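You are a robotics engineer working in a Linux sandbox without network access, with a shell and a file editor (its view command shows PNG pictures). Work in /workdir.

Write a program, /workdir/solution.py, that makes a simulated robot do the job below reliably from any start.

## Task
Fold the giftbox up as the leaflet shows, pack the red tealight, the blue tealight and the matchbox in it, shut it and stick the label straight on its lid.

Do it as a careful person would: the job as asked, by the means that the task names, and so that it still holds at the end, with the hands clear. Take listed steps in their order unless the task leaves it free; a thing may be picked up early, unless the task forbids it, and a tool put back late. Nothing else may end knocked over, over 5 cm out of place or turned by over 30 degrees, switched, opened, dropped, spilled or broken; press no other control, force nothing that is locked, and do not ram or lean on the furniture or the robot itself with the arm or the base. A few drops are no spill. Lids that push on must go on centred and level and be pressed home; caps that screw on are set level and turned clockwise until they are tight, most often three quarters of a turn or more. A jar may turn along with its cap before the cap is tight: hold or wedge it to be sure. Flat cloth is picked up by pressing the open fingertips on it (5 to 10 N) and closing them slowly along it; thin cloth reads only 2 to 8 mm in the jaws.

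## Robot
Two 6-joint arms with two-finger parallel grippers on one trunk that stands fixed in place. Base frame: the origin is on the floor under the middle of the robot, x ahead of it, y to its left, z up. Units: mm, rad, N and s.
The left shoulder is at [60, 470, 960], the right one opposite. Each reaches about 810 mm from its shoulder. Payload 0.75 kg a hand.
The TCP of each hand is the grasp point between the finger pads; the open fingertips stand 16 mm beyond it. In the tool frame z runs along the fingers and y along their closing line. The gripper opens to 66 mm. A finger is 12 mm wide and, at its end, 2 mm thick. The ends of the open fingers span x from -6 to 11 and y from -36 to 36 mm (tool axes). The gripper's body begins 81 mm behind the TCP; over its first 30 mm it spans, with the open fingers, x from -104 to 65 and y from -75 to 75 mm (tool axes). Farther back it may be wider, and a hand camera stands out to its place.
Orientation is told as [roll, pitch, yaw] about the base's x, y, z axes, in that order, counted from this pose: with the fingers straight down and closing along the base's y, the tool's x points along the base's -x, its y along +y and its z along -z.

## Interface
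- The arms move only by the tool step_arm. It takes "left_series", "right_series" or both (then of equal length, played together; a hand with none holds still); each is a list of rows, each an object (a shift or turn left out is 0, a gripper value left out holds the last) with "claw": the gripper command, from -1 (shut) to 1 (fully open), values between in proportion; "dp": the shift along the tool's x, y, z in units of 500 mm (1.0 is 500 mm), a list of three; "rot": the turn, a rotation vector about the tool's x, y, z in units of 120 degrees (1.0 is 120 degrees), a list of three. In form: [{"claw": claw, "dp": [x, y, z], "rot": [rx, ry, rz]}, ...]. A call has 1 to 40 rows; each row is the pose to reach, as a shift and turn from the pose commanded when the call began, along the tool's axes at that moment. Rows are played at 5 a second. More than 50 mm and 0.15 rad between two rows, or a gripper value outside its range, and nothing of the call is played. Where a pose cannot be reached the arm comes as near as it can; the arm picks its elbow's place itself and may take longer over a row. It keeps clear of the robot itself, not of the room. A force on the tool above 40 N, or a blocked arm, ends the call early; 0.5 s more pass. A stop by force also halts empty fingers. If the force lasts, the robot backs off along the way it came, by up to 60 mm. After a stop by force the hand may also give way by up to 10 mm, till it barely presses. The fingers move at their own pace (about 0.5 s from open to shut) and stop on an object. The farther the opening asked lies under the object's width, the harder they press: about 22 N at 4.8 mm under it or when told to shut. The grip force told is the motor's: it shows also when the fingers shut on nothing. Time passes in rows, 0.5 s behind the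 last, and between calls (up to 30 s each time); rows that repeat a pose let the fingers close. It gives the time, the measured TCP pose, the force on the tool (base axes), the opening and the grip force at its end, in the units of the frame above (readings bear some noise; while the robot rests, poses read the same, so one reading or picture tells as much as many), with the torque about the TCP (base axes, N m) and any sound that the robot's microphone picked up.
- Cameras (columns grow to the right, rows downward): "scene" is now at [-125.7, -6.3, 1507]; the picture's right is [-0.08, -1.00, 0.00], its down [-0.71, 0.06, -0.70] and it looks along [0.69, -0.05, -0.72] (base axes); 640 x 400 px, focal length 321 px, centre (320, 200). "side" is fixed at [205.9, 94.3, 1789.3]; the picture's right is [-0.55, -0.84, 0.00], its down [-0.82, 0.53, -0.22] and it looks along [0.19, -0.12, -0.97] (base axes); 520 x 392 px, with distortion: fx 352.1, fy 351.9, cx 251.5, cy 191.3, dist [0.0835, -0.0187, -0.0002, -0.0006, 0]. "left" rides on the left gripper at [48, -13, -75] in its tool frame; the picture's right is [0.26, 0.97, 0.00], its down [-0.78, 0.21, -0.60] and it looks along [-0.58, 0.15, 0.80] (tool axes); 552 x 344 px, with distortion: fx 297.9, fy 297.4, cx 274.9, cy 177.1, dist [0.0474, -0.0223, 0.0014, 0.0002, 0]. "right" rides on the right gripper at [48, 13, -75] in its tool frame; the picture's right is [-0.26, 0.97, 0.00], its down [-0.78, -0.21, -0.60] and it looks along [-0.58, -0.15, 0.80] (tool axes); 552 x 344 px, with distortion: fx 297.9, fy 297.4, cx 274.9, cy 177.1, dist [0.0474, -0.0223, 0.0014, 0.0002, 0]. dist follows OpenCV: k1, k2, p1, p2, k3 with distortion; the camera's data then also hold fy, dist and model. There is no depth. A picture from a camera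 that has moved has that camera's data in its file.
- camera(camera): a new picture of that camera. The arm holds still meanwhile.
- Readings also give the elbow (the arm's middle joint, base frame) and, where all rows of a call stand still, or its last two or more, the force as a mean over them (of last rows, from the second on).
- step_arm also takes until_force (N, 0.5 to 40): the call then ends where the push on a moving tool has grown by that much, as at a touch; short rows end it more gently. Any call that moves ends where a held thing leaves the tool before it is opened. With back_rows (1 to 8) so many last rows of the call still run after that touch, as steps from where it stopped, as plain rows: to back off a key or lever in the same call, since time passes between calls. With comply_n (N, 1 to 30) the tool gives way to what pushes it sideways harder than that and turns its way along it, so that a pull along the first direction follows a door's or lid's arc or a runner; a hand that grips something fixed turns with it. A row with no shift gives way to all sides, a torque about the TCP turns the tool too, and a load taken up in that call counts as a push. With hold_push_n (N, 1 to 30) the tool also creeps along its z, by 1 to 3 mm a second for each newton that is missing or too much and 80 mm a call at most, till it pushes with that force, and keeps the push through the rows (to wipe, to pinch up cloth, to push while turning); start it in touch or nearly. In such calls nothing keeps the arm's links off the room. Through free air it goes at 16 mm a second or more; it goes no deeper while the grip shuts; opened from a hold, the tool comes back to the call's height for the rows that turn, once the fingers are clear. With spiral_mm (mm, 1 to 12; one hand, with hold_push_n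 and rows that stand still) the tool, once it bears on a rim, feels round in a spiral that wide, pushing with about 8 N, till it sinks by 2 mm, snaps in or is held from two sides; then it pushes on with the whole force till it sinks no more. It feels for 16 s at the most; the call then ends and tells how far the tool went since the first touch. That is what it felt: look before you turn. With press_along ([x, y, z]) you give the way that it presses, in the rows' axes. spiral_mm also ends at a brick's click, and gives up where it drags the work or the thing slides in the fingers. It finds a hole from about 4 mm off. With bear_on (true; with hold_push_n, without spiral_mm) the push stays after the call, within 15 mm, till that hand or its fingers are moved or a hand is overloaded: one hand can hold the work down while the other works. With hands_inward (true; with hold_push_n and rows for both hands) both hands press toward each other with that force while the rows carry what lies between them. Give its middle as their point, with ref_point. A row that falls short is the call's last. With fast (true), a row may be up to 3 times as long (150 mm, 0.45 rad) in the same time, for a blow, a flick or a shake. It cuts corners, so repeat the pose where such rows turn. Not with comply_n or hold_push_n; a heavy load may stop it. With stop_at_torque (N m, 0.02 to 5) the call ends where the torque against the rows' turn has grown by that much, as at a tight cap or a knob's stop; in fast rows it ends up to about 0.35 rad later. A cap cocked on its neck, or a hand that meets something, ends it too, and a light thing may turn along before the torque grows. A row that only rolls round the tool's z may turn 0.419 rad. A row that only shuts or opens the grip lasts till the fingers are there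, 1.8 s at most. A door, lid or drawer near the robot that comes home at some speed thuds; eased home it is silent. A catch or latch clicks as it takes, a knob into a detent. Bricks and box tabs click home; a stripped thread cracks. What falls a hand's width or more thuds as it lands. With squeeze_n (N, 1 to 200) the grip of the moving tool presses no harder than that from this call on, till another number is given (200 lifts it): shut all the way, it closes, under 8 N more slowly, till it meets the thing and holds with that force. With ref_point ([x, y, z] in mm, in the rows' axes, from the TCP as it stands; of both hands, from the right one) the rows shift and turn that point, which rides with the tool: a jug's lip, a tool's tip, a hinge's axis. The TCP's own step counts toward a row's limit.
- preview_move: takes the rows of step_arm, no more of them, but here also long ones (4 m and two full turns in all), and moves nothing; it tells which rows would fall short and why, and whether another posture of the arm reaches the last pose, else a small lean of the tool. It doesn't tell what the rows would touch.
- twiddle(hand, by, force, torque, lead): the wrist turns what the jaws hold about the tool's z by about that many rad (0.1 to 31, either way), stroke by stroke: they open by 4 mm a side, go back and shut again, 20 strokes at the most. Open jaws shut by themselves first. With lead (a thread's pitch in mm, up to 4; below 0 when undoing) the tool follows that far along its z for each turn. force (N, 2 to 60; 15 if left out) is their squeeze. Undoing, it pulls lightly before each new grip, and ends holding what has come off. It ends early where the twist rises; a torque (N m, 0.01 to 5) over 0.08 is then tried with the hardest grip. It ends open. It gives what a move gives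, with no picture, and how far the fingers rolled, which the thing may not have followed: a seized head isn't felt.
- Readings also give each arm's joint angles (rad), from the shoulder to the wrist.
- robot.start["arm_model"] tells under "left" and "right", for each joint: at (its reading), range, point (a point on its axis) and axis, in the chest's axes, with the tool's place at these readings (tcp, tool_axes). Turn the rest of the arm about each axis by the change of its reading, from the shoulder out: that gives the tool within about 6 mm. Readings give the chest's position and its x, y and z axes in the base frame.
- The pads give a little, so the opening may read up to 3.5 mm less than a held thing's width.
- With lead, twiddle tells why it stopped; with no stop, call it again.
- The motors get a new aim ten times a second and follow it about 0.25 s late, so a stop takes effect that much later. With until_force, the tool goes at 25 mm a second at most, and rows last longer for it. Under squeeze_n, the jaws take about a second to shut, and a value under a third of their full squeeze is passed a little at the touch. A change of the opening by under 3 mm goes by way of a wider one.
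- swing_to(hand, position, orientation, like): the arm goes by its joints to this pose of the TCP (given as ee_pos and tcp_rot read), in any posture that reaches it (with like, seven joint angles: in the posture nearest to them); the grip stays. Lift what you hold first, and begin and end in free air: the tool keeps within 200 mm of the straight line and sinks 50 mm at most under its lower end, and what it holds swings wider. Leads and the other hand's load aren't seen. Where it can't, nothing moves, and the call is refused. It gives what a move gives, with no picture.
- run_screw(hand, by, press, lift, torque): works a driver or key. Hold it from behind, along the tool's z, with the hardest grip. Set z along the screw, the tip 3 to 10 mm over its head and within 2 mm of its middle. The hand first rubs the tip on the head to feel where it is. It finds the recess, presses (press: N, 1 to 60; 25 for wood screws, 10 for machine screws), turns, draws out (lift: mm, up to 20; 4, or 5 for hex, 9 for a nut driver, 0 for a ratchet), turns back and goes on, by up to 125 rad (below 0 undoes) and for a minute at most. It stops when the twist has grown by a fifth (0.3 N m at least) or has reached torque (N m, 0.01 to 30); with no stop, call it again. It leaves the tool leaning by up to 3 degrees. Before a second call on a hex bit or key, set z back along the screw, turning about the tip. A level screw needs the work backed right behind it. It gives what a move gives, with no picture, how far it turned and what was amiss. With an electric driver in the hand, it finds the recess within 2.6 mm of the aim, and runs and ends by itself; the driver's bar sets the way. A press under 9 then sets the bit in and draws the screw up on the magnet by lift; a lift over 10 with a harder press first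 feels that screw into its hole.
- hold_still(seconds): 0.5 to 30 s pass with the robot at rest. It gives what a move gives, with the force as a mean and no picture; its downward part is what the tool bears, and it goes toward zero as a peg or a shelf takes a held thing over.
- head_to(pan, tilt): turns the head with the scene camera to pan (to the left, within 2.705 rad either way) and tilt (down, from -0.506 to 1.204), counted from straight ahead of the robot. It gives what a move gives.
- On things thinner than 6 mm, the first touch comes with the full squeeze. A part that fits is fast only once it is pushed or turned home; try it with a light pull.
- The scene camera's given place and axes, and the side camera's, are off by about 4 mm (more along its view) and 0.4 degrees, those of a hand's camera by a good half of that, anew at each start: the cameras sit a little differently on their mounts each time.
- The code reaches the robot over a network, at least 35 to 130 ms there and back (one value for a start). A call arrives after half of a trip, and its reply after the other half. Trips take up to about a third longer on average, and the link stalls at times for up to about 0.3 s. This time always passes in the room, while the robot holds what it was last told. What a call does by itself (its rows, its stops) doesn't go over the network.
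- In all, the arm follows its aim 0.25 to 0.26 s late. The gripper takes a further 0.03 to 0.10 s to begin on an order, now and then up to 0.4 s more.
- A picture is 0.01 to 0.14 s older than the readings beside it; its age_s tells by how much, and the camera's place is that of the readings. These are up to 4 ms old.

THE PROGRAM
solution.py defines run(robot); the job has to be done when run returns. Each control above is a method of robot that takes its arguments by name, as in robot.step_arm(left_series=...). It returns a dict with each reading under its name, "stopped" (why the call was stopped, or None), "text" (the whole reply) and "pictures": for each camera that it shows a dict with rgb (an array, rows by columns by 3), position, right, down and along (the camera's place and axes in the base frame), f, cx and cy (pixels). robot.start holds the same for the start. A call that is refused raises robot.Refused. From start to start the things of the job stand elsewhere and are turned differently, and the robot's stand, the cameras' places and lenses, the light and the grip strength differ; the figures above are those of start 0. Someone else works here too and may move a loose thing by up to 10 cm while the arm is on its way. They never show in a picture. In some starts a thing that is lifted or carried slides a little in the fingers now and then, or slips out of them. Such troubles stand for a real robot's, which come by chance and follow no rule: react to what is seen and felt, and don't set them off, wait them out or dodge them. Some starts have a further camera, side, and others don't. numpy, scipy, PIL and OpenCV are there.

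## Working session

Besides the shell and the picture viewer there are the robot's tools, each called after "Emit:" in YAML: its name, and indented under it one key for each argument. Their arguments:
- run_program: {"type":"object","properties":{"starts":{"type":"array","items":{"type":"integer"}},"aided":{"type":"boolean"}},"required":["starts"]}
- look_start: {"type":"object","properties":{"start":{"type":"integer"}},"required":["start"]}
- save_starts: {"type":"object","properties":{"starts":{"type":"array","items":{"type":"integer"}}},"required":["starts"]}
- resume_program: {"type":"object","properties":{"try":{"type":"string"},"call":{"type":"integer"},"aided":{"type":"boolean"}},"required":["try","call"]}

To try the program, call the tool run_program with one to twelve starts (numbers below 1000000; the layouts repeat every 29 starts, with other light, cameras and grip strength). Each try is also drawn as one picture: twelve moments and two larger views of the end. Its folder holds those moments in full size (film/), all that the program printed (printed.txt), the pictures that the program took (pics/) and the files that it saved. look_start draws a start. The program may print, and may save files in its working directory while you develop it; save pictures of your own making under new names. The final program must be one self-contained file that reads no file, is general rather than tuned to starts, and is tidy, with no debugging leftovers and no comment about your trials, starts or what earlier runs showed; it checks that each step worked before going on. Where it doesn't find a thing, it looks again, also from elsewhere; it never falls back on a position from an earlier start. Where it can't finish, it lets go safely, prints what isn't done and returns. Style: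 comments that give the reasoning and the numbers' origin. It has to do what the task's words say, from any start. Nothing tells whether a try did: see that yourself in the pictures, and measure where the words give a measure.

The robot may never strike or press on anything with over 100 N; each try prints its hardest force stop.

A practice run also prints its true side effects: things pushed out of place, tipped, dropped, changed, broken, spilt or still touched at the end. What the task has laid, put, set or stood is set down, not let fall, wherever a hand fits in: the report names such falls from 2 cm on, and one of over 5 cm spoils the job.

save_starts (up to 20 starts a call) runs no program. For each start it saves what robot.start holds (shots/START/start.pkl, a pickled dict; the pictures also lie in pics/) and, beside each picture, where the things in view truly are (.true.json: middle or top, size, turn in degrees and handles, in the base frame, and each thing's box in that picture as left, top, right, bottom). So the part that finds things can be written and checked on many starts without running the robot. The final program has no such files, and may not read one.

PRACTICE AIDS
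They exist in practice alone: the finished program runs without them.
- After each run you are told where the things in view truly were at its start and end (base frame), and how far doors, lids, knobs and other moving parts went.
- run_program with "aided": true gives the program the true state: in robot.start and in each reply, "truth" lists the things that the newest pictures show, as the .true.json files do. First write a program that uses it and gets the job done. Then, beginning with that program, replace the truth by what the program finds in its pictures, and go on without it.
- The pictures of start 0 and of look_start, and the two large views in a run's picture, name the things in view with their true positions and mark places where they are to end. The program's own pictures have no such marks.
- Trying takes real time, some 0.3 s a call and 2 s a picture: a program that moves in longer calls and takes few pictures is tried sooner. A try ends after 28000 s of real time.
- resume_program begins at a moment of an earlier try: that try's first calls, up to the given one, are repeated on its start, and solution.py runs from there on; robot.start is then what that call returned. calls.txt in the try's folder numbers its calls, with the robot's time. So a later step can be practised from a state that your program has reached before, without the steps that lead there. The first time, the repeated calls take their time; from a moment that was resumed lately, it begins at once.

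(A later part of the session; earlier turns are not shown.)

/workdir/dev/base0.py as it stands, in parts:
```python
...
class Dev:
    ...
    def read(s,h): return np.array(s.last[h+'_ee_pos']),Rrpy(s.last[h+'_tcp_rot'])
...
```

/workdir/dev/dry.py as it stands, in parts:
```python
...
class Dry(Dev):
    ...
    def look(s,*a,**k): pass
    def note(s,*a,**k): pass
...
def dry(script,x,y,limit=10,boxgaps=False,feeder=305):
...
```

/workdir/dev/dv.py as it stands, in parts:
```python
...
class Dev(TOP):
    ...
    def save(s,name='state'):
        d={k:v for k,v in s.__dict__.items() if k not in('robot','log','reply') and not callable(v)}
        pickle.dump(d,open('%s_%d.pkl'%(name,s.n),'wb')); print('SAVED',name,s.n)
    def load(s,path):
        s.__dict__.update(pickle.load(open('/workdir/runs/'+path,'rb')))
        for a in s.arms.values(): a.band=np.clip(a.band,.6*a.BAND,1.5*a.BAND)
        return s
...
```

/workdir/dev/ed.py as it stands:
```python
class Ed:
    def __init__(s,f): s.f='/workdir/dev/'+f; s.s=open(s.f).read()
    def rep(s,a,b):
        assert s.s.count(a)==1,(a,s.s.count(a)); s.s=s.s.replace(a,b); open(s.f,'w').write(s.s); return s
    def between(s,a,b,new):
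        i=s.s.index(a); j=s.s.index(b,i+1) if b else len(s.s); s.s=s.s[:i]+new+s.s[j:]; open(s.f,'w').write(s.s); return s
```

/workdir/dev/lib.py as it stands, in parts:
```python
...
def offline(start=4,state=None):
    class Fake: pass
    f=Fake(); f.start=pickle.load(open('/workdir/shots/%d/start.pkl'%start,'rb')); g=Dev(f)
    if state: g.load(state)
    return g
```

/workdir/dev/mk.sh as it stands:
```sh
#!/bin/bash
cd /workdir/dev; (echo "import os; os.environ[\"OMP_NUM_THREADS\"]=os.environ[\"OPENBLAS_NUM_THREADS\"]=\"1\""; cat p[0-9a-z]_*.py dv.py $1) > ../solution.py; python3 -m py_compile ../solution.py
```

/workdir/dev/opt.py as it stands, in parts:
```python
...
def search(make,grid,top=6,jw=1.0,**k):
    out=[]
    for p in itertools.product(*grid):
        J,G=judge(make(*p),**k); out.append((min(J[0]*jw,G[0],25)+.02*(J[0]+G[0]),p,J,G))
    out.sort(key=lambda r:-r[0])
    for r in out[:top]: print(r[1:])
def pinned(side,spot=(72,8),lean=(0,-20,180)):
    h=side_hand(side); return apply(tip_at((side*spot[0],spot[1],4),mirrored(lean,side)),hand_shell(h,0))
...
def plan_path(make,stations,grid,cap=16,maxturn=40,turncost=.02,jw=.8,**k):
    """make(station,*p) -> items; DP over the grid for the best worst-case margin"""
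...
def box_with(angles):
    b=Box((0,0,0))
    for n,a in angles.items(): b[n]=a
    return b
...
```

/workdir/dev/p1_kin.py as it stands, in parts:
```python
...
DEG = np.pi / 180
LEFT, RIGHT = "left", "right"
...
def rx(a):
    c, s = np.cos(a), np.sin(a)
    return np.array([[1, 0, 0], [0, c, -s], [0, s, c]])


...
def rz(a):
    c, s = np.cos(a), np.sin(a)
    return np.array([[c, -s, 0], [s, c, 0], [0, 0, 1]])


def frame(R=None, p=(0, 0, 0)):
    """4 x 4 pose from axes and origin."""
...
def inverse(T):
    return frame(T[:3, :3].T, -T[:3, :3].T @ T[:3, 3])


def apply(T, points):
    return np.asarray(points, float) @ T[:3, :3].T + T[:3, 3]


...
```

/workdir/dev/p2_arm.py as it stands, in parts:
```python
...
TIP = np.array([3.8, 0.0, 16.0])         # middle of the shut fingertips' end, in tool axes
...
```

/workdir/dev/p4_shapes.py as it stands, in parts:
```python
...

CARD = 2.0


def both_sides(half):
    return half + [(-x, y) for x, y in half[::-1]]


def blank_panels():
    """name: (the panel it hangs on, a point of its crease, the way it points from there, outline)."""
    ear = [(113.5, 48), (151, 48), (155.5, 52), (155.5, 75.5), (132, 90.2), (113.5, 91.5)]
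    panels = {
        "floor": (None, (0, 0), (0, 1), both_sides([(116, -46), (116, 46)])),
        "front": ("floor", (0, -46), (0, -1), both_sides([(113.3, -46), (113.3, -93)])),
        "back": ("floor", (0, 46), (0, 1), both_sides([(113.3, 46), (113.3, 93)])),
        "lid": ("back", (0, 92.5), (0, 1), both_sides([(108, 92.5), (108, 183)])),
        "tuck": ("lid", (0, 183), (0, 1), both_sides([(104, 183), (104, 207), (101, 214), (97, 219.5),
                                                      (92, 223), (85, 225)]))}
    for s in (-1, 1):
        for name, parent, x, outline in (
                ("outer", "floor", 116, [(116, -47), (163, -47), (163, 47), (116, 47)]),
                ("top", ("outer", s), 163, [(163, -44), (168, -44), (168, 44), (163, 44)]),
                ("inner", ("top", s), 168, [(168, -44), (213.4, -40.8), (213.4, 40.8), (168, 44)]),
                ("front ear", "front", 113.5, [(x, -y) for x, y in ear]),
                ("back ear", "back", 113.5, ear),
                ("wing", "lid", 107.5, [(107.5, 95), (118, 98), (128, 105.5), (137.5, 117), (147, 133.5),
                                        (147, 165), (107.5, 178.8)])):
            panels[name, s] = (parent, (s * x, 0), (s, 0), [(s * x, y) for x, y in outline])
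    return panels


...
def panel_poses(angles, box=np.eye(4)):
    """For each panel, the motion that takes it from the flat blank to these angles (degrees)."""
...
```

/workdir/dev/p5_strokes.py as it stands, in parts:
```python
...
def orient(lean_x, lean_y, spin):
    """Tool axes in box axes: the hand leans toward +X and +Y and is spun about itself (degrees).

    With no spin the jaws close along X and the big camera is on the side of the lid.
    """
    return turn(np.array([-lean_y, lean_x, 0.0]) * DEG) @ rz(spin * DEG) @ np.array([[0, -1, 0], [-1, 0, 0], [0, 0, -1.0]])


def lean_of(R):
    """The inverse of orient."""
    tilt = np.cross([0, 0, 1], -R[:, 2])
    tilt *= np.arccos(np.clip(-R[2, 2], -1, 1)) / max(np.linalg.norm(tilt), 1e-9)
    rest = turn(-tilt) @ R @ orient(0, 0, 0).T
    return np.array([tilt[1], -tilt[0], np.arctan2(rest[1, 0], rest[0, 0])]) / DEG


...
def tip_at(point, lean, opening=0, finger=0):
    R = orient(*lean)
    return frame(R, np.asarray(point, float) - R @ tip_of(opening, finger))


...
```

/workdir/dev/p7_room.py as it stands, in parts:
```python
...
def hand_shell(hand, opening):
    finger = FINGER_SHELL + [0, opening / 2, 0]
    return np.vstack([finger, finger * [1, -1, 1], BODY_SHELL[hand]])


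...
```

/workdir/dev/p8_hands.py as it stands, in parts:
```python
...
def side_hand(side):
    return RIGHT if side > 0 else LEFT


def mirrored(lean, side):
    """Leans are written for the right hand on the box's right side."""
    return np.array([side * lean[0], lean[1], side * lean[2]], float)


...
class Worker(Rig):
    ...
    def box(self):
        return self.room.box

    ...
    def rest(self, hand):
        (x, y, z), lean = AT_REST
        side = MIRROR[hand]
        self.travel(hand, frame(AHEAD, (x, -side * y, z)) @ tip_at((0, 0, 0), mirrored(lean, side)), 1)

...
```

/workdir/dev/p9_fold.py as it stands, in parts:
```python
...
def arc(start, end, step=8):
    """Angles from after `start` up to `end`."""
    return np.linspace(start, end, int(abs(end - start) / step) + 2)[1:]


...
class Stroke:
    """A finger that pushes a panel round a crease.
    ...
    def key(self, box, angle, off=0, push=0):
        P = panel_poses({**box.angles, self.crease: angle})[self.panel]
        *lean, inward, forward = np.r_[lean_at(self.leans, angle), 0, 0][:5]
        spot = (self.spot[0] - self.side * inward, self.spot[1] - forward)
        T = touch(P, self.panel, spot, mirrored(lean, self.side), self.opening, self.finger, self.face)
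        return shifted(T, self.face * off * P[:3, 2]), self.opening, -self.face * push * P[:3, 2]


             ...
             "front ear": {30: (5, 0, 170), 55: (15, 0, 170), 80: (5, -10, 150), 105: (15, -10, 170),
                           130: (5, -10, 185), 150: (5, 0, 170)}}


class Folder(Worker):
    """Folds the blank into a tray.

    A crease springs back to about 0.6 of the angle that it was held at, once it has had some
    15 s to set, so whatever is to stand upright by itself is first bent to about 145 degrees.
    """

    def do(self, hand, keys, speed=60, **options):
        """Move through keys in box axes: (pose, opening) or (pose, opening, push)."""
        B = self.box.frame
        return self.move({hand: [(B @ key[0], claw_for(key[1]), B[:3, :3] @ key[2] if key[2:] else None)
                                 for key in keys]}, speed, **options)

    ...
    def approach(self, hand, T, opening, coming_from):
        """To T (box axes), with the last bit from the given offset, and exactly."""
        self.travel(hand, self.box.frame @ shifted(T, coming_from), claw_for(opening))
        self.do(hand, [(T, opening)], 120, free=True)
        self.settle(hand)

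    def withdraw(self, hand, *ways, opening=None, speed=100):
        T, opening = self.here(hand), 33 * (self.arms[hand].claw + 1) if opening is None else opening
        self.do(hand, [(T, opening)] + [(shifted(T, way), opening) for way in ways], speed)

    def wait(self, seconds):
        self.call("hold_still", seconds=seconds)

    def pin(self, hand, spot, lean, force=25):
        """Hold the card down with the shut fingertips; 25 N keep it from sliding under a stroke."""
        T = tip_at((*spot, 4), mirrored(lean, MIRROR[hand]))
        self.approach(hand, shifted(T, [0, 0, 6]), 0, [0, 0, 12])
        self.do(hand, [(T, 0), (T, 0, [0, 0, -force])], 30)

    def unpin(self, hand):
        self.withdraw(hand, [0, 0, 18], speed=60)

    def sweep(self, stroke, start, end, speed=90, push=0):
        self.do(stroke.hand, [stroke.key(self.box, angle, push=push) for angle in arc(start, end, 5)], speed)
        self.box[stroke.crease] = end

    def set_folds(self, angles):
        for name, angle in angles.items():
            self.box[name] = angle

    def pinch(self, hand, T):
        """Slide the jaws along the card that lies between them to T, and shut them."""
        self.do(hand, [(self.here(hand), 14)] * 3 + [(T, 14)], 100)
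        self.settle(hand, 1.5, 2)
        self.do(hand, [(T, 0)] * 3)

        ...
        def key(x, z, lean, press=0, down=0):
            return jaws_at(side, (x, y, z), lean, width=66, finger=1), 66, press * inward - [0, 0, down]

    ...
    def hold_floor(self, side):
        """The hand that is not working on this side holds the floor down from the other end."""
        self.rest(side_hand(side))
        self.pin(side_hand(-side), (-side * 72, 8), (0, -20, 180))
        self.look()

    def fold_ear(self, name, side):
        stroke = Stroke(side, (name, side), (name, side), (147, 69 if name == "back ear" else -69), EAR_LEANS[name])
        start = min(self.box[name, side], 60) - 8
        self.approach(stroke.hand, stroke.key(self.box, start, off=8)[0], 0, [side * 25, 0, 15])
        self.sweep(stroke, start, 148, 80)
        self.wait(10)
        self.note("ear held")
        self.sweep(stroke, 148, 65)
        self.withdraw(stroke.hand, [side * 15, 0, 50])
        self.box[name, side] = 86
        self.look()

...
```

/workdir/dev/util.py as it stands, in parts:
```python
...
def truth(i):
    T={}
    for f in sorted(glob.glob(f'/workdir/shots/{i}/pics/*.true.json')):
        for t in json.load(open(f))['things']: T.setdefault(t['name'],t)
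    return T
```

Emit:
resume_program:
  try: "085_start13"
  call: 329
  aided: true

```text
start 13: the program ran to its end; ended at 689 s after 12 calls; force stops 0; side effects: giftbox is still touched; picture: runs/086_start13/film.png
truly, at the start (base frame, mm): giftbox middle [386.0, -19.0, 749.0], turned -90.0 degrees; red tealight middle [321.0, 325.0, 759.0], turned -3.0 degrees; giftbox inside top [390.0, -19.0, 750.0], turned -90.0 degrees; blue tealight middle [585.0, 296.0, 759.0], turned 100.0 degrees; matchbox middle [468.0, 309.0, 756.0], turned -104.0 degrees; label middle [441.0, -324.0, 823.0], turned -90.0 degrees; giftbox front wall middle [317.0, -19.0, 749.0], turned to 0.0 degrees (shut 90.0, open 0.0); giftbox right front ear middle [319.0, -152.0, 749.0], turned to -0.0 degrees (shut 90.0, open 0.0); giftbox right outer wall middle [387.0, -159.0, 749.0], turned to 0.0 degrees (shut 90.0, open 0.0); giftbox left inner wall middle [386.0, 171.0, 749.0], turned to -0.0 degrees (shut 90.0, open 0.0); giftbox right wall top middle [387.0, -185.0, 749.0], turned to -0.0 degrees (shut 90.0, open 0.0); giftbox left wall top middle [386.0, 146.0, 749.0], turned to -0.0 degrees (shut 90.0, open 0.0); giftbox right inner wall middle [387.0, -210.0, 749.0], turned to -0.0 degrees (shut 90.0, open 0.0); giftbox left outer wall middle [386.0, 120.0, 749.0], turned to 0.0 degrees (shut 90.0, open 0.0); giftbox back wall middle [456.0, -19.0, 749.0], turned to -0.0 degrees (shut 90.0, open 0.0); giftbox right back ear middle [454.0, -152.0, 749.0], turned to 0.0 degrees (shut 90.0, open 0.0)
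truly, at the end (base frame, mm): giftbox middle [394.0, 44.0, 749.0], turned -92.0 degrees; red tealight middle [322.0, 326.0, 759.0], turned -3.0 degrees; giftbox inside top [398.0, 44.0, 750.0], turned -92.0 degrees; blue tealight middle [586.0, 297.0, 759.0], turned 100.0 degrees; matchbox middle [469.0, 310.0, 756.0], turned -104.0 degrees; label middle [442.0, -323.0, 823.0], turned -90.0 degrees; giftbox right inner wall middle [390.0, -67.0, 773.0], turned to 90.8 degrees (shut 90.0, open 0.0); giftbox right outer wall middle [390.0, -72.0, 773.0], turned to 89.4 degrees (shut 90.0, open 0.0); giftbox right wall top middle [390.0, -70.0, 796.0], turned to 88.3 degrees (shut 90.0, open 0.0); giftbox left wall top middle [399.0, 158.0, 796.0], turned to 91.6 degrees (shut 90.0, open 0.0); giftbox left lid wing middle [443.0, 167.0, 842.0], turned to 1.3 degrees (shut 90.0, open 0.0); green project board middle [453.0, -18.0, 744.0], turned -90.0 degrees; giftbox left inner wall middle [399.0, 155.0, 773.0], turned to 87.5 degrees (shut 90.0, open 0.0); giftbox left outer wall middle [399.0, 160.0, 773.0], turned to 89.4 degrees (shut 90.0, open 0.0); giftbox front wall middle [349.0, 46.0, 772.0], turned to 91.6 degrees (shut 90.0, open 0.0); giftbox back wall middle [440.0, 42.0, 773.0], turned to 90.9 degrees (shut 90.0, open 0.0)
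truly, parts that move: giftbox front wall turns from 90 (shut) to 0 (open) degrees: 0 at the start, 0 to 91.6 on the way, 91.6 at the end; giftbox right front ear turns from 90 (shut) to 0 (open) degrees: -0 at the start, -0 to -0 on the way, -0 at the end; giftbox right outer wall turns from 90 (shut) to 0 (open) degrees: 0 at the start, 0 to 90.5 on the way, 89.4 at the end; giftbox left inner wall turns from 90 (shut) to 0 (open) degrees: -0 at the start, -0 to 107.6 on the way, 87.5 at the end; giftbox right wall top turns from 90 (shut) to 0 (open) degrees: -0 at the start, -0 to 88.8 on the way, 88.3 at the end; giftbox left wall top turns from 90 (shut) to 0 (open) degrees: -0 at the start, -0 to 91.6 on the way, 91.6 at the end; giftbox right inner wall turns from 90 (shut) to 0 (open) degrees: -0 at the start, -0 to 96.9 on the way, 90.8 at the end; giftbox left outer wall turns from 90 (shut) to 0 (open) degrees: 0 at the start, 0 to 90.6 on the way, 89.4 at the end
334 press 0 tip [-110.3   -7.4   51.3] F [0. 0. 2.] o 0.0 [89.4, 84.2, 94.9, 89.4, 89.4, 90.9, 91.6]
   TEXT 335 heard: click
335 press 10 tip [-110.9   -8.    49. ] F [3. 2. 8.] o 0.0 [89.4, 88.8, 90.3, 89.4, 89.4, 90.9, 91.6]
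336 press 20 tip [-111.    -8.2   49. ] F [1. 2. 4.] o 0.0 [89.4, 88.9, 90.2, 89.4, 89.4, 90.9, 91.6]
337 press 28 tip [-111.    -8.2   48.9] F [1. 1. 6.] o 0.0 [89.3, 88.9, 90.2, 89.4, 89.4, 90.9, 91.6]
338 press 35 tip [-110.8   -8.2   48.7] F [ 1.  1. 12.] o 0.0 [89.6, 90.3, 88.8, 89.4, 89.4, 90.9, 91.6]
339 press 42 tip [-111.1   -8.2   48.6] F [-0. -1. 16.] o 0.0 [89.4, 91.6, 87.5, 89.4, 89.4, 90.9, 91.6]
341 up tip [-110.    -7.1   82.3] F [ 1. -1. -3.] o 0.0 [89.4, 91.6, 87.5, 89.4, 89.4, 90.9, 91.6]
SAVED state 341
```

```bash
cd /workdir/dev
cat > t.py <<'E'
exec(open('opt.py').read())
g=offline(13,'086_start13/state_341.pkl')
t=g.truth['giftbox']; B=frame(rz(t['yaw']*DEG),[*t['centre'][:2],748])
for k in g.truth:
    if 'pivot' in g.truth[k]: print(k,apply(inverse(B),g.truth[k]['pivot']),end='; ')
print()
TRAY={'front':90,'back':90,**{(n,s):90 for n in('front ear','back ear','outer','top','inner') for s in(-1,1)}}
def tuck_grip(lid,tuck,skew,flip,x,l):
    P=panel_poses({**TRAY,'lid':lid,'tuck':tuck})['tuck']
    z=-np.array([np.sin(skew*DEG),np.cos(skew*DEG),0]); y=np.array([0,0,flip*1.]); R=np.c_[np.cross(y,z),y,z]
    return P@frame(R,np.array([x,183+l,1])-R@TIP)
for top in(100,115,130):
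  print(top)
  def make(skew,flip,lid,x,l):
    return [(RIGHT,tuck_grip(lid*a/top,a,skew,flip,x,l),2,{**TRAY,'lid':lid*a/top,'tuck':a},['tuck']) for a in np.linspace(0,top,7)]
  search(make,[(0,20,35,50,60,70,80,90),(1,-1),(-5,),(88,),(24,)],other=pinned(-1),top=5)
E
python3 t.py
```

```text
f [ -0.4 -46.    1. ]; Rfear [115.7 -47.   25. ]; Rout [116.1   0.1   1. ]; Lin [-111.1    1.1   48. ]; Rwall top [116.1   0.1  48. ]; Lwall top [-116.1    0.9   48. ]; Rin [111.1  -0.1  48. ]; Lout [-116.1    0.9    1. ]; b [ 0.4 46.   1. ]; Rbear [117.4  49.1  24. ]; Lfear [-113.5  -44.    25. ]; Lbear [-113.7   47.1   25. ]; Lwing [-107.6   45.3   92. ]; lid [ 0.4 45.  48. ]; tuck [  3.5  43.1 138. ]; Rwing [107.6  42.8  92. ]; 
100
((80, -1, -5, 88, 24), (4, 'q4', 6, (385, 77)), (3, "('wing', 1)", 6))
((0, 1, -5, 88, 24), (6, 'hi2', 0, (415, 77)), (-2, 'deck', 6))
((90, 1, -5, 88, 24), (-3, 'hi6', 2, (385, -61)), (-2, "('wing', 1)", 6))
((20, 1, -5, 88, 24), (-4, 'q4', 6, (385, -61)), (-1, 'deck', 6))
((80, 1, -5, 88, 24), (-5, 'hi6', 2, (385, -61)), (8, "('wing', 1)", 6))
115
((80, -1, -5, 88, 24), (4, 'q4', 5, (385, 77)), (-3, "('wing', 1)", 6))
((80, 1, -5, 88, 24), (-4, 'lo6', 2, (415, 77)), (2, "('wing', 1)", 6))
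((90, 1, -5, 88, 24), (-4, 'lo6', 2, (415, 77)), (-7, "('wing', 1)", 6))
((90, -1, -5, 88, 24), (19, 'q4', 3, (385, 77)), (-9, "('wing', 1)", 6))
((70, -1, -5, 88, 24), (-12, 'q4', 5, (385, 77)), (7, "('wing', 1)", 6))
130
((80, 1, -5, 88, 24), (0, 'hi6', 2, (415, 77)), (-4, "('wing', 1)", 6))
((80, -1, -5, 88, 24), (4, 'q4', 5, (385, 77)), (-7, "('wing', 1)", 6))
((90, 1, -5, 88, 24), (-1, 'hi6', 2, (415, 77)), (-9, "('wing', 1)", 6))
((90, -1, -5, 88, 24), (19, 'hi2', 6, (415, 77)), (-11, "('wing', 1)", 6))
((70, -1, -5, 88, 24), (-12, 'q4', 5, (385, 77)), (-1, "('wing', 1)", 6))
```

```bash
cd /workdir/dev; python3 - <<'E'
from ed import Ed
e=Ed('p4_shapes.py')
e.rep('"lid": ("back", (0, 92.5), (0, 1), both_sides([(108, 92.5), (108, 183)])),','"lid": ("back", (0, 93), (0, 1), both_sides([(108, 93), (108, 183)])),')
E
cat >> opt.py <<'E'
TRAY={'front':90,'back':90,**{(n,s):90 for n in('front ear','back ear','outer','top','inner') for s in(-1,1)}}
E
cat > t.py <<'E'
exec(open('opt.py').read())
def tuck_grip(lid,tuck,skew,flip,x,l):
    P=panel_poses({**TRAY,'lid':lid,'tuck':tuck})['tuck']
    z=-np.array([np.sin(skew*DEG),np.cos(skew*DEG),0]); y=np.array([0,0,flip*1.]); R=np.c_[np.cross(y,z),y,z]
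    return P@frame(R,np.array([x,183+l,1])-R@TIP)
for wp in(((385,-77),(385,0),(415,0)),((385,-77),(385,77),(415,77))):
 for top in(60,75):
  print(top)
  def make(skew,flip,lid,x,l):
    return [(RIGHT,tuck_grip(lid*a/top,a,skew,flip,x,l),2,{**TRAY,'lid':lid*a/top,'tuck':a},['tuck']) for a in np.linspace(0,top,7)]
  search(make,[(-10,0,10,20,35,50),(1,-1),(-5,),(40,70),(26,)],other=pinned(-1),top=5,wp=wp)
E
python3 t.py
```

```text
60
((20, 1, -5, 70, 26), (10, 'sing', 4, (385, -77)), (20, 'lid', 0))
((10, 1, -5, 70, 26), (24, 'sing', 5, (385, -77)), (8, 'other', 5))
((20, -1, -5, 70, 26), (8, 'hi6', 4, (385, 0)), (20, 'lid', 0))
((20, 1, -5, 40, 26), (13, 'sing', 4, (385, -77)), (6, 'other', 6))
((20, -1, -5, 40, 26), (4, 'lo6', 5, (415, 0)), (20, 'lid', 0))
75
((10, 1, -5, 70, 26), (24, 'sing', 4, (385, -77)), (7, 'other', 6))
((20, -1, -5, 40, 26), (7, 'lo6', 4, (415, 0)), (20, 'lid', 0))
((20, 1, -5, 70, 26), (5, 'q4', 6, (385, -77)), (20, 'lid', 0))
((20, -1, -5, 70, 26), (3, 'q4', 6, (385, -77)), (20, 'lid', 0))
((20, 1, -5, 40, 26), (10, 'q4', 6, (385, -77)), (3, 'other', 5))
60
((20, 1, -5, 70, 26), (10, 'sing', 4, (385, -77)), (20, 'lid', 0))
((10, 1, -5, 70, 26), (7, 'hi2', 0, (415, 77)), (8, 'other', 5))
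((20, 1, -5, 40, 26), (6, 'hi2', 0, (415, 77)), (6, 'other', 6))
((0, -1, -5, 40, 26), (-2, 'lo6', 6, (415, 77)), (10, 'other', 5))
((20, -1, -5, 70, 26), (-3, 'lo6', 5, (415, 77)), (20, 'lid', 0))
75
((10, 1, -5, 70, 26), (7, 'hi2', 0, (415, 77)), (7, 'other', 6))
((20, 1, -5, 70, 26), (5, 'q4', 6, (385, -77)), (20, 'lid', 0))
((20, 1, -5, 40, 26), (6, 'hi2', 0, (415, 77)), (3, 'other', 5))
((20, -1, -5, 70, 26), (0, 'lo6', 4, (415, 77)), (20, 'lid', 0))
((-10, -1, -5, 70, 26), (-1, 'hi6', 4, (385, 77)), (18, 'other', 4))
```

```bash
cd /workdir/dev; cat > t.py <<'E'
exec(open('opt.py').read())
import time; t0=time.time()
wp=((385,-77),(385,77),(415,77))
A={**TRAY,'tuck':85,('wing',1):95,('wing',-1):95}
print('holder')
search(lambda x,lx,ly,sp:[(RIGHT,tip_at((x,2,4),(lx,ly,sp)),0,A,['floor'])],[(60,72,84),(0,8,16),(-20,-26),(150,165,180)],top=8,wp=wp)
def make(st,lx,ly,sp):
    ang=round(st); S={**TRAY,'tuck':85,('wing',1):ang,('wing',-1):95}
    s=Stroke(1,('wing',1),('wing',1),(138,143),{0:(lx,ly,sp)})
    return [(RIGHT,s.key(box_with(S),ang)[0],0,S,[('wing',1)])]
G=[(-10,5,20,35,50,65,80),(-70,-55,-40,-25,-10,5,20),(-60,-30,0,30,60,90,120,150,180,210)]
plan_path(make,[0,20,40,60,80,100,115,130,145,160],G,maxturn=35,turncost=.05,other=pinned(-1,(72,2),(8,-22,165)),wp=((385,-77),(385,77),(415,77),(415,-77)))
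print(time.time()-t0)
E
python3 t.py
```

```text
holder
((72, 0, -20, 180), (15, 'hi2', 0, (415, 77)), (2, 'front', 0))
((60, 0, -20, 180), (12, 'hi2', 0, (415, 77)), (2, 'front', 0))
((60, 8, -20, 180), (15, 'sing', 0, (385, -77)), (0, 'front', 0))
((60, 0, -20, 165), (12, 'hi2', 0, (415, 77)), (-2, 'front', 0))
((84, 0, -20, 150), (17, 'hi2', 0, (415, 77)), (-4, 'front', 0))
((72, 8, -20, 150), (14, 'sing', 0, (385, -77)), (-4, 'front', 0))
((84, 8, -20, 165), (12, 'sing', 0, (385, -77)), (-4, "('inner', 1)", 0))
((72, 16, -20, 165), (2, 'sing', 0, (385, -77)), (-4, 'front', 0))
  0 (5, -10, 180) (25, 'hi2') (14, 'lid')
  20 (5, -25, 180) (22, 'sing') (22, 'lid')
  40 (5, -25, 180) (21, 'sing') (27, 'lid')
  60 (5, -40, 180) (17, 'sing') (20, 'tuck')
  80 (5, -55, 180) (26, 'str') (15, 'deck')
  100 (5, -70, 180) (22, 'q4') (20, 'deck')
  115 (5, -70, 180) (23, 'q4') (22, 'deck')
  130 (5, -70, 180) (24, 'hi2') (19, 'lid')
  145 (5, -70, 180) (22, 'hi2') (15, 'lid')
  160 (5, -70, 180) (22, 'hi2') (10, 'lid')
6.298825025558472
```

```bash
cd /workdir/dev; python3 - <<'E'
from ed import Ed
e=Ed('p9_fold.py')
e.rep('''

class Folder(Worker):''','''WING_LEANS = {0: (8, -5, 180), 20: (5, -20, 180), 40: (5, -28, 180), 60: (5, -42, 180), 80: (5, -56, 180),
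              100: (5, -68, 180)}


class Folder(Worker):''')
e.rep('''130: (5, -10, 185), 150: (5, 0, 170)}}
WING''','''130: (5, -10, 185), 150: (5, 0, 170)}}
WING''')
e.s+='''
    def fold_tuck(self, side):
        """The lid cannot bear a push on the tuck's unbroken crease. So the tuck is first pinched and turned."""
        hand = side_hand(side)

        def grip(angle, opening=0):
            P = panel_poses({**self.box.angles, "lid": self.box["lid"] - angle / 14, "tuck": angle})["tuck"]
            R = rz(-side * 10 * DEG) @ np.array([[side, 0, 0], [0, 0, -1], [0, side, 0]])
            return P @ frame(R, [side * 80, 209, CARD / 2] - R @ TIP), opening

        start = self.box["tuck"]
        self.approach(hand, *grip(start, 30), [0, 0, 35])
        self.pinch(hand, grip(start)[0])
        self.note("pinched")
        self.do(hand, [grip(angle) for angle in arc(start, 72)], 70)
        self.note("turned")
        lean = mirrored(lean_of(grip(72)[0][:3, :3]), side)
        stroke = Stroke(side, "tuck", "tuck", (80, 209), {0: lean}, 50, -1)
        self.do(hand, [stroke.key(self.box, 66)], 20)
        self.note("opened")
        self.sweep(stroke, 66, 135, 40)
        self.wait(12)
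        self.note("tuck held")
        self.sweep(stroke, 135, 62, 60)
        self.withdraw(hand, [0, -40, 15])
        self.box["tuck"] = 80
        self.look()

    def fold_wing(self, side):
        stroke = Stroke(side, ("wing", side), ("wing", side), (138, 143), WING_LEANS)
        start = min(self.box["wing", side], 60) - 8
        self.approach(stroke.hand, stroke.key(self.box, start, off=8)[0], 0, [side * 30, 0, 15])
        self.sweep(stroke, start, 160, 80)
        self.wait(12)
        self.note("wing held")
        self.sweep(stroke, 160, 72)
        self.withdraw(stroke.hand, [side * 25, -15, 10])
        self.box["wing", side] = 95
        self.look()
'''
e.rep('self.sweep(stroke, start, 148, 80)','self.sweep(stroke, start, 145, 80)')
e.rep('self.sweep(stroke, 148, 65)','self.sweep(stroke, 145, 65)')
E
cat > t.py <<'E'
exec(open('dry.py').read())
TRAY={'front':90,'back':90,**{(n,s):90 for n in('front ear','back ear','outer','top','inner') for s in(-1,1)}}
def script(g):
    g.set_folds(TRAY); side=-1 if g.box.place[1]>0 else 1
    g.hold_floor(side); g.fold_tuck(side); g.fold_wing(side); g.unpin(side_hand(-side)); g.hold_floor(-side); g.fold_wing(-side)
for p in((385,-61),(385,10),(385,77),(415,77)): dry(script,*p)
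print(np.linalg.det(np.array([[1, 0, 0], [0, 0, -1], [0, 1, 0]])))
E
python3 t.py
cat > f4.py <<'E'
def run(robot):
    g=Dev(robot).load('086_start13/state_341.pkl'); g.pictures=('scene','left','right')
    side=-1
    g.fold_tuck(side); g.save(); g.fold_wing(side); g.unpin(side_hand(-side)); g.hold_floor(-side); g.fold_wing(-side); g.save()
E
./mk.sh f4.py
```

```text
(385, -61) hold_floor:263 l ('top', -1) 3; hold_floor:263 l ('inner', -1) 3; fold_tuck:368 r other 6; fold_tuck:372 r other 8; fold_wing:386 r other 5; fold_wing:389 r other 7; hold_floor:263 r tuck -10; fold_wing:386 l other 5; fold_wing:389 l other 7
(385, 10) fold_wing:386 l other 5; fold_wing:389 l other 7; hold_floor:263 l tuck -11; fold_wing:386 r other 5; fold_wing:389 r other 7
(385, 77) fold_tuck:368 l other 6; fold_tuck:372 l other 6; fold_wing:386 l other 5; fold_wing:389 l other 7; hold_floor:263 l tuck -12; fold_wing:386 r other 5; fold_wing:389 r other 7
(415, 77) fold_tuck:368 l other 6; fold_tuck:372 l other 7; fold_tuck:374 l other 10; fold_tuck:377 l other 10; fold_tuck:378 l other 10; fold_wing:386 l other 5; fold_wing:389 l other 7; hold_floor:263 l tuck -7; fold_wing:386 r other 5; fold_wing:389 r other 7
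1.0
```

```bash
cd /workdir/dev; cat > t.py <<'E'
exec(open('opt.py').read())
wp=((385,-77),(385,77),(415,77))
S=[{**TRAY,'tuck':t,('wing',1):w} for t in(45,90,135) for w in(0,95)]
print('prefold')
tch=[('top',1),('outer',1),('inner',1),('front ear',1),('back ear',1)]
search(lambda y,lx,ly,sp:[(RIGHT,tip_at((114,y,51),(lx,ly,sp)),0,A,tch) for A in S],[(-5,-15),(0,15,30,45),(0,-10,-20),(0,30,60,90,120,150,180)],top=8,wp=wp)
S+=[{**TRAY,'tuck':100,('wing',1):95,'lid':l} for l in(20,40,60,75)]
print('shut')
search(lambda y,lx,ly,sp:[(RIGHT,tip_at((115,y,51),(lx,ly,sp)),0,A,tch) for A in S],[(-5,-25),(15,30,45,60),(0,-10,-20),(0,30,60,90,120,150,180)],top=8,wp=wp)
E
python3 t.py
```

```text
prefold
((-15, 45, 0, 30), (26, 'sing', 0, (385, 77)), (22, "('wing', 1)", 1))
((-15, 45, 0, 60), (26, 'sing', 0, (385, 77)), (20, "('wing', 1)", 0))
((-15, 45, 0, 90), (26, 'sing', 0, (385, 77)), (20, "('wing', 1)", 0))
((-15, 45, 0, 0), (26, 'sing', 0, (385, 77)), (19, "('wing', 1)", 1))
((-5, 45, 0, 30), (27, 'sing', 0, (385, 77)), (17, "('wing', 1)", 1))
((-5, 45, -10, 0), (17, 'sing', 0, (385, 77)), (17, "('wing', 1)", 1))
((-15, 30, 0, 60), (28, 'sing', 0, (385, -77)), (16, "('wing', 1)", 0))
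((-5, 45, 0, 90), (26, 'sing', 0, (385, 77)), (16, "('wing', 1)", 1))
shut
((-25, 60, 0, 0), (30, 'hi2', 0, (415, 77)), (7, "('wing', 1)", 9))
((-25, 60, 0, 180), (29, 'str', 0, (385, -77)), (7, "('wing', 1)", 9))
((-5, 60, 0, 180), (29, 'hi2', 0, (415, 77)), (6, "('wing', 1)", 8))
((-5, 60, 0, 0), (28, 'hi2', 0, (415, 77)), (6, "('wing', 1)", 8))
((-25, 30, 0, 0), (26, 'sing', 0, (385, 77)), (6, "('wing', 1)", 9))
((-25, 45, 0, 0), (25, 'sing', 0, (385, 77)), (6, "('wing', 1)", 9))
((-25, 45, -10, 0), (16, 'sing', 0, (385, 77)), (6, "('wing', 1)", 9))
((-25, 45, 0, 180), (15, 'hi6', 0, (415, 77)), (6, "('wing', 1)", 9))
```

```bash
cd /workdir/dev; python3 - <<'E'
from ed import Ed
e=Ed('p9_fold.py')
e.rep('def pin(self, hand, spot, lean, force=25):','def pin(self, hand, spot, lean, force=25, height=CARD):')
e.rep('T = tip_at((*spot, 4), mirrored','T = tip_at((*spot, height + 2), mirrored')
e.rep('''    def fold_tuck(self, side):''','''    def hold_rim(self, side):
        """The hand that is not working on this side holds the tray by the top of the other side wall."""
        self.rest(side_hand(side))
        self.pin(side_hand(-side), (-side * 114.5, -15), (40, 0, 30), 28, RIM)
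        self.look()

    def fold_tuck(self, side):''')
e=Ed('p4_shapes.py')
e.rep('CARD = 2.0\n','CARD = 2.0\nRIM = 49.0                               # height of the finished tray\n')
E
cat > t.py <<'E'
exec(open('dry.py').read())
TRAY={'front':90,'back':90,**{(n,s):90 for n in('front ear','back ear','outer','top','inner') for s in(-1,1)}}
def script(g):
    g.set_folds(TRAY); side=-1 if g.box.place[1]>0 else 1
    g.hold_rim(side); g.fold_tuck(side); g.fold_wing(side); g.unpin(side_hand(-side)); g.hold_rim(-side); g.fold_wing(-side)
for p in((385,-61),(385,10),(385,77),(415,77)): dry(script,*p)
E
python3 t.py
cat > f4.py <<'E'
def run(robot):
    g=Dev(robot).load('086_start13/state_341.pkl'); g.pictures=('scene','left','right')
    side=-1; g.unpin(RIGHT); g.hold_rim(side)
    g.fold_tuck(side); g.save(); g.fold_wing(side); g.unpin(side_hand(-side)); g.hold_rim(-side); g.fold_wing(-side); g.save()
E
./mk.sh f4.py
```

```text
(385, -61) 
(385, 10) 
(385, 77) 
(415, 77) 
```

Emit:
resume_program:
  try: "086_start13"
  call: 341
  aided: true

```text
start 13: the program ran to its end; ended at 828 s after 55 calls; force stops 0; side effects: giftbox left side is still touched; giftbox left roll is still touched; picture: runs/087_start13/film.png
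truly, at the start (base frame, mm): giftbox middle [386.0, -19.0, 749.0], turned -90.0 degrees; red tealight middle [321.0, 325.0, 759.0], turned -3.0 degrees; giftbox inside top [390.0, -19.0, 750.0], turned -90.0 degrees; blue tealight middle [585.0, 296.0, 759.0], turned 100.0 degrees; matchbox middle [468.0, 309.0, 756.0], turned -104.0 degrees; label middle [441.0, -324.0, 823.0], turned -90.0 degrees; giftbox front wall middle [317.0, -19.0, 749.0], turned to 0.0 degrees (shut 90.0, open 0.0); giftbox right front ear middle [319.0, -152.0, 749.0], turned to -0.0 degrees (shut 90.0, open 0.0); giftbox right outer wall middle [387.0, -159.0, 749.0], turned to 0.0 degrees (shut 90.0, open 0.0); giftbox left inner wall middle [386.0, 171.0, 749.0], turned to -0.0 degrees (shut 90.0, open 0.0); giftbox right wall top middle [387.0, -185.0, 749.0], turned to -0.0 degrees (shut 90.0, open 0.0); giftbox left wall top middle [386.0, 146.0, 749.0], turned to -0.0 degrees (shut 90.0, open 0.0); giftbox right inner wall middle [387.0, -210.0, 749.0], turned to -0.0 degrees (shut 90.0, open 0.0); giftbox left outer wall middle [386.0, 120.0, 749.0], turned to 0.0 degrees (shut 90.0, open 0.0); giftbox back wall middle [456.0, -19.0, 749.0], turned to -0.0 degrees (shut 90.0, open 0.0); giftbox right back ear middle [454.0, -152.0, 749.0], turned to 0.0 degrees (shut 90.0, open 0.0)
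truly, at the end (base frame, mm): giftbox middle [402.0, 46.0, 750.0], turned -92.0 degrees; red tealight middle [323.0, 326.0, 759.0], turned -3.0 degrees; giftbox inside top [406.0, 46.0, 751.0], turned -92.0 degrees; blue tealight middle [587.0, 297.0, 759.0], turned 100.0 degrees; matchbox middle [470.0, 310.0, 756.0], turned -104.0 degrees; label middle [442.0, -323.0, 823.0], turned -90.0 degrees; giftbox left wall top middle [407.0, 159.0, 796.0], turned to 91.6 degrees (shut 90.0, open 0.0); giftbox left outer wall middle [407.0, 161.0, 773.0], turned to 90.4 degrees (shut 90.0, open 0.0); giftbox left inner wall middle [407.0, 156.0, 773.0], turned to 87.5 degrees (shut 90.0, open 0.0); giftbox left lid wing middle [434.0, 152.0, 842.0], turned to 91.1 degrees (shut 90.0, open 0.0); giftbox left back ear middle [433.0, 158.0, 770.0], turned to 90.0 degrees (shut 90.0, open 0.0); giftbox right lid wing middle [425.0, -62.0, 843.0], turned to 90.6 degrees (shut 90.0, open 0.0); giftbox right wall top middle [397.0, -68.0, 797.0], turned to 88.4 degrees (shut 90.0, open 0.0); giftbox right outer wall middle [397.0, -70.0, 774.0], turned to 89.4 degrees (shut 90.0, open 0.0); giftbox right inner wall middle [397.0, -65.0, 775.0], turned to 90.7 degrees (shut 90.0, open 0.0); giftbox right back ear middle [423.0, -69.0, 771.0], turned to 89.4 degrees (shut 90.0, open 0.0)
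truly, parts that move: giftbox front wall turns from 90 (shut) to 0 (open) degrees: 0 at the start, 0 to 91.6 on the way, 91.5 at the end; giftbox right front ear turns from 90 (shut) to 0 (open) degrees: -0 at the start, -0 to -0 on the way, -0 at the end; giftbox right outer wall turns from 90 (shut) to 0 (open) degrees: 0 at the start, 0 to 90.5 on the way, 89.4 at the end; giftbox left inner wall turns from 90 (shut) to 0 (open) degrees: -0 at the start, -0 to 94.9 on the way, 87.5 at the end; giftbox right wall top turns from 90 (shut) to 0 (open) degrees: -0 at the start, -0 to 88.4 on the way, 88.4 at the end; giftbox left wall top turns from 90 (shut) to 0 (open) degrees: -0 at the start, -0 to 91.6 on the way, 91.6 at the end; giftbox right inner wall turns from 90 (shut) to 0 (open) degrees: -0 at the start, -0 to 90.8 on the way, 90.7 at the end; giftbox left outer wall turns from 90 (shut) to 0 (open) degrees: 0 at the start, 0 to 90.5 on the way, 90.4 at the end
351 look: hold_rim t705 r e[-0.1 -0.7 -0.4] F[ 6 -5 22] o0.1  | Lin 88, Ltop 92
359 pinched t716 l e[0.1 0.  0.3] F[0 1 4] o0.8  | 
360 turned t721 l e[ 0.7 -0.3  0.3] F[1 0 2] o0.9  | lid -3, tuck 70
361 opened t723 l e[-0.1  1.   2.6] F[1 1 4] o50.2  | lid 6, tuck 51
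363 tuck held t739 l e[0.6 5.5 7.5] F[-4 -2  6] o51.1  | lid 2, tuck 121
368 look: fold_tuck t744 l e[-1.4  0.5  0.2] F[ 3  2 -4] o50.3  | box off [-2.   0.9  0. ] t0, tuck 72
SAVED state 368
372 wing held t773 l e[-0.8  2.5 -0.3] F[-3 -2  2] o0.0  | Lwing 153, box off [-0.1  3.  -1. ] t0, lid -2
377 look: fold_wing t778 l e[-0.7 -0.6  1.6] F[ 3  2 -3] o0.0  | Lwing 91, box off [-0.1  3.  -2. ] t0
387 look: hold_rim t795 l e[ 0.   0.  -1.6] F[-2 -3 20] o0.0  | Rbear 89
391 wing held t822 r e[-0.7 -0.2 -0.4] F[ 5 -2  2] o0.0  | Rwing 152, box off [-0.2  3.   1. ] t0
396 look: fold_wing t827 r e[ 0.4  0.6 -0.9] F[-6  2 -2] o0.0  | Rwing 91, box off [-0.2  3.   2. ] t0
SAVED state 396
```

```bash
cd /workdir/dev; python3 - <<'E'
from ed import Ed
e=Ed('p9_fold.py')
e.rep('self.sweep(stroke, start, 160, 80)','self.sweep(stroke, start, 167, 80)').rep('self.sweep(stroke, 160, 72)','self.sweep(stroke, 167, 76)')
e.rep('(-side * 114.5, -15), (40, 0, 30), 28, RIM)','(-side * 114, -15), (40, 0, 30), 28, RIM)')
E
cat > pb_shut.py <<'E'


# ---------------------------------------------------------------- shutting the lid

def lid_spots(lid, tuck):
    """Where (Y, Z) the fingertips touch the outside of the lid and of the tuck, 25 mm from their crease."""
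    poses = panel_poses({"back": 90, "lid": lid, "tuck": tuck})
    return apply(poses["lid"], [0, 158, 0])[1:], apply(poses["tuck"], [0, 208, 0])[1:]


def jaws_between(side, rear, front):
    """The pose and opening that put one fingertip on each of two points (Y, Z) near the box's middle."""
    y, z = rear - front
    R = rx(np.arctan2(z, y)) @ orient(side * LEANX, 0, side * SPIN)
    return frame(R, [side * 25, *(rear + front) / 2] - R @ TIP), np.hypot(y, z)
LEANX,SPIN=10,90

class Closer(Folder):
    def shut(self, side):
        """One finger swings the lid, the other bends the tuck in so that it passes inside the front wall."""
        hand = side_hand(side)

        def lid_only(lid, lean=0, opening=62):
            rear = lid_spots(lid, 0)[0]
            return jaws_between(side, rear, rear - opening * np.array([np.cos(lean * DEG), np.sin(-lean * DEG)]))

        start, tuck = min(self.box["lid"], 45) - 5, self.box["tuck"]
        self.approach(hand, *lid_only(start), [0, 0, 45])
        self.do(hand, [lid_only(lid) for lid in arc(start, 48)], 50)
        self.note("wings in")
        self.do(hand, [jaws_between(side, *lid_spots(50, angle)) for angle in arc(tuck - 10, 120)], 30)
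        self.note("tuck bent")
        self.do(hand, [jaws_between(side, *lid_spots(lid, angle)) for lid, angle in ((56, 120), (63, 118), (71, 112))], 30)
        self.note("tuck in")
        self.do(hand, [lid_only(72, -25, 42), lid_only(73, -10, 56)], 30)
        self.note("let go")
        self.do(hand, [lid_only(lid, -10, 56) for lid in (80, 85, 90)], 20)
        self.note("down")
        for force in (5, 10, 20):
            self.do(hand, [lid_only(90, -10, 56) + ([0, 0, -force],)] * 3)
            self.note("pressed")
        self.withdraw(hand, [0, 0, 50], speed=30)
        self.box["lid"] = self.box["tuck"] = 90
        self.look()
E
cat > t.py <<'E'
exec(open('opt.py').read())
def make(lx,sp):
    global LEANX,SPIN; LEANX,SPIN=lx,sp; out=[]; W={**TRAY,('wing',1):95,('wing',-1):95}
    for lid in(-5,20,48):
        rear=lid_spots(lid,0)[0]; out.append((RIGHT,*jaws_between(1,rear,rear-[62,0]),{**W,'lid':lid,'tuck':72},['lid','tuck']))
    for lid,t in((50,65),(50,90),(50,120),(63,118),(71,112)):
        out.append((RIGHT,*jaws_between(1,*lid_spots(lid,t)),{**W,'lid':lid,'tuck':t},['lid','tuck']))
    return out
H=apply(tip_at((-114,-15,51),mirrored((40,0,30),-1)),hand_shell(LEFT,0))
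search(make,[(0,10,20,30,40),(90,-90)],other=H,top=8)
print([ (lean_of(i[1][:3,:3]).round(),round(i[2])) for i in make(10,90)])
E
python3 t.py
```

```text
((20, 90), (9, 'sing', 6, (385, -61)), (4, 'front', 7))
((0, 90), (0, 'hi2', 2, (385, 77)), (5, 'front', 7))
((10, 90), (0, 'hi2', 3, (415, 77)), (4, 'front', 7))
((10, -90), (-3, 'hi6', 6, (385, 77)), (4, 'front', 7))
((0, -90), (-4, 'lo6', 7, (385, 77)), (5, 'front', 7))
((20, -90), (-4, 'lo6', 6, (385, 77)), (4, 'front', 7))
((30, 90), (-6, 'q4', 7, (385, -61)), (3, 'front', 7))
((30, -90), (-11, 'q4', 6, (385, -61)), (3, 'front', 7))
[(array([10., -0., 90.]), 62), (array([10., -0., 90.]), 62), (array([10., -0., 90.]), 62), (array([10.,  7., 89.]), 43), (array([10., -5., 90.]), 37), (array([ 10., -20.,  92.]), 27), (array([ 11., -32.,  93.]), 27), (array([ 11., -37.,  93.]), 30)]
```

```bash
cd /workdir/dev; sed -i 's/search(make,\[(0,10,20,30,40),(90,-90)\],other=H,top=8)/search(make,[(0,5,10,15,20),(90,)],other=H,top=8,wp=((385,-77),(385,0),(415,0)))/' t.py; python3 t.py
sed -i 's/^LEANX,SPIN=10,90/LEANX,SPIN=10,90/' pb_shut.py
cat > f4.py <<'E'
def run(robot):
    g=Dev(robot).load('087_start13/state_396.pkl'); g.pictures=('scene','left','right')
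    side=-1; g.unpin(LEFT); g.hold_rim(side); g.save()
    g.shut(side); g.save(); g.unpin(RIGHT); g.wait(20); g.look(); g.save()
E
./mk.sh f4.py
```

```text
((0, 90), (12, 'hi2', 0, (415, 0)), (5, 'front', 7))
((10, 90), (21, 'sing', 6, (385, -77)), (4, 'front', 7))
((5, 90), (18, 'hi2', 0, (415, 0)), (4, 'front', 7))
((15, 90), (14, 'sing', 6, (385, -77)), (4, 'front', 7))
((20, 90), (8, 'sing', 6, (385, -77)), (4, 'front', 7))
[(array([10., -0., 90.]), 62), (array([10., -0., 90.]), 62), (array([10., -0., 90.]), 62), (array([10.,  7., 89.]), 43), (array([10., -5., 90.]), 37), (array([ 10., -20.,  92.]), 27), (array([ 11., -32.,  93.]), 27), (array([ 11., -37.,  93.]), 30)]
```

Emit:
resume_program:
  try: "087_start13"
  call: 396
  aided: true

```text
start 13: the program ran to its end; ended at 876 s after 27 calls; force stops 0; side effects: none; picture: runs/088_start13/film.png
truly, at the start (base frame, mm): giftbox middle [386.0, -19.0, 749.0], turned -90.0 degrees; red tealight middle [321.0, 325.0, 759.0], turned -3.0 degrees; giftbox inside top [390.0, -19.0, 750.0], turned -90.0 degrees; blue tealight middle [585.0, 296.0, 759.0], turned 100.0 degrees; matchbox middle [468.0, 309.0, 756.0], turned -104.0 degrees; label middle [441.0, -324.0, 823.0], turned -90.0 degrees; giftbox front wall middle [317.0, -19.0, 749.0], turned to 0.0 degrees (shut 90.0, open 0.0); giftbox right front ear middle [319.0, -152.0, 749.0], turned to -0.0 degrees (shut 90.0, open 0.0); giftbox right outer wall middle [387.0, -159.0, 749.0], turned to 0.0 degrees (shut 90.0, open 0.0); giftbox left inner wall middle [386.0, 171.0, 749.0], turned to -0.0 degrees (shut 90.0, open 0.0); giftbox right wall top middle [387.0, -185.0, 749.0], turned to -0.0 degrees (shut 90.0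, open 0.0); giftbox left wall top middle [386.0, 146.0, 749.0], turned to -0.0 degrees (shut 90.0, open 0.0); giftbox right inner wall middle [387.0, -210.0, 749.0], turned to -0.0 degrees (shut 90.0, open 0.0); giftbox left outer wall middle [386.0, 120.0, 749.0], turned to 0.0 degrees (shut 90.0, open 0.0); giftbox back wall middle [456.0, -19.0, 749.0], turned to -0.0 degrees (shut 90.0, open 0.0); giftbox right back ear middle [454.0, -152.0, 749.0], turned to 0.0 degrees (shut 90.0, open 0.0)
truly, at the end (base frame, mm): giftbox middle [390.0, 49.0, 749.0], turned -89.0 degrees; red tealight middle [323.0, 326.0, 759.0], turned -3.0 degrees; giftbox inside top [394.0, 49.0, 750.0], turned -89.0 degrees; blue tealight middle [587.0, 297.0, 759.0], turned 100.0 degrees; matchbox middle [470.0, 310.0, 756.0], turned -104.0 degrees; label middle [442.0, -323.0, 823.0], turned -90.0 degrees; giftbox right wall top middle [393.0, -64.0, 796.0], turned to 88.5 degrees (shut 90.0, open 0.0); giftbox tuck flap middle [347.0, 48.0, 840.0], turned to 70.0 degrees (shut 90.0, open 0.0); giftbox right lid wing middle [391.0, -58.0, 811.0], turned to 90.5 degrees (shut 90.0, open 0.0); giftbox right outer wall middle [393.0, -67.0, 773.0], turned to 90.0 degrees (shut 90.0, open 0.0); giftbox lid middle [400.0, 49.0, 824.0], turned to 50.3 degrees (shut 90.0, open 0.0); giftbox front wall middle [345.0, 48.0, 772.0], turned to 91.6 degrees (shut 90.0, open 0.0); giftbox left lid wing middle [386.0, 156.0, 811.0], turned to 91.1 degrees (shut 90.0, open 0.0); green project board middle [453.0, -18.0, 744.0], turned -90.0 degrees; giftbox left wall top middle [388.0, 163.0, 796.0], turned to 91.6 degrees (shut 90.0, open 0.0); giftbox back wall middle [436.0, 50.0, 773.0],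 turned to 91.6 degrees (shut 90.0, open 0.0)
truly, parts that move: giftbox front wall turns from 90 (shut) to 0 (open) degrees: 0 at the start, 0 to 91.7 on the way, 91.6 at the end; giftbox right front ear turns from 90 (shut) to 0 (open) degrees: -0 at the start, -0 to -0 on the way, -0 at the end; giftbox right outer wall turns from 90 (shut) to 0 (open) degrees: 0 at the start, 0 to 90.5 on the way, 90 at the end; giftbox left inner wall turns from 90 (shut) to 0 (open) degrees: -0 at the start, -0 to 87.5 on the way, 87.5 at the end; giftbox right wall top turns from 90 (shut) to 0 (open) degrees: -0 at the start, -0 to 88.5 on the way, 88.5 at the end; giftbox left wall top turns from 90 (shut) to 0 (open) degrees: -0 at the start, -0 to 91.6 on the way, 91.6 at the end; giftbox right inner wall turns from 90 (shut) to 0 (open) degrees: -0 at the start, -0 to 90.8 on the way, 90.6 at the end; giftbox left outer wall turns from 90 (shut) to 0 (open) degrees: 0 at the start, 0 to 90.5 on the way, 89.4 at the end
404 look: hold_rim t841 r e[-0.3  1.4  0.4] F[-1  3 19] o0.1  | 
SAVED state 404
410 wings in t852 l e[-1.7  5.6  4.7] F[3 5 2] o62.2  | box off [ 0.1 -2.   0. ] t0, lid 38
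   STOP 411 stopped in row 25 (left hand): the held thing left the tool; the commanded pose is now the measured one
413 tuck bent t860 l e[0.7 0.5 0.1] F[-1  1  3] o24.6  | box off [-1.8 -7.1  3. ] t0, lid 42, tuck 138
414 tuck in t863 l e[ 1.7 -0.   1. ] F[0 0 5] o30.3  | box off [-1.8 -8.1  3. ] t0, lid 65, tuck 130
415 let go t867 l e[1.8 2.5 1.4] F[-3 -2  4] o55.5  | box off [ -1.7 -10.1   3. ] t0, tuck 79
416 down t869 l e[1.5 0.8 3.7] F[1 0 6] o55.5  | box off [ -2.7 -11.1   3. ] t0, lid 85, tuck 73
417 pressed t870 l e[1.6 0.7 2.7] F[0 0 8] o55.6  | box off [ -2.7 -11.1   3. ] t0, tuck 68
418 pressed t872 l e[1.4 0.6 2.2] F[-2 -2 12] o55.9  | box off [ -2.7 -11.1   3. ] t0, tuck 64
419 pressed t873 l e[1.5 0.7 1.8] F[ 1  0 17] o55.6  | box off [ -2.7 -11.1   3. ] t0, lid 87, tuck 59
423 look: shut t875 l e[-0.   0.5 -1.2] F[ 1  0 -2] o55.5  | box off [ -2.7 -12.1   3. ] t0, lid 50, tuck 70
BAD {'lid': 50}
SAVED state 423
```

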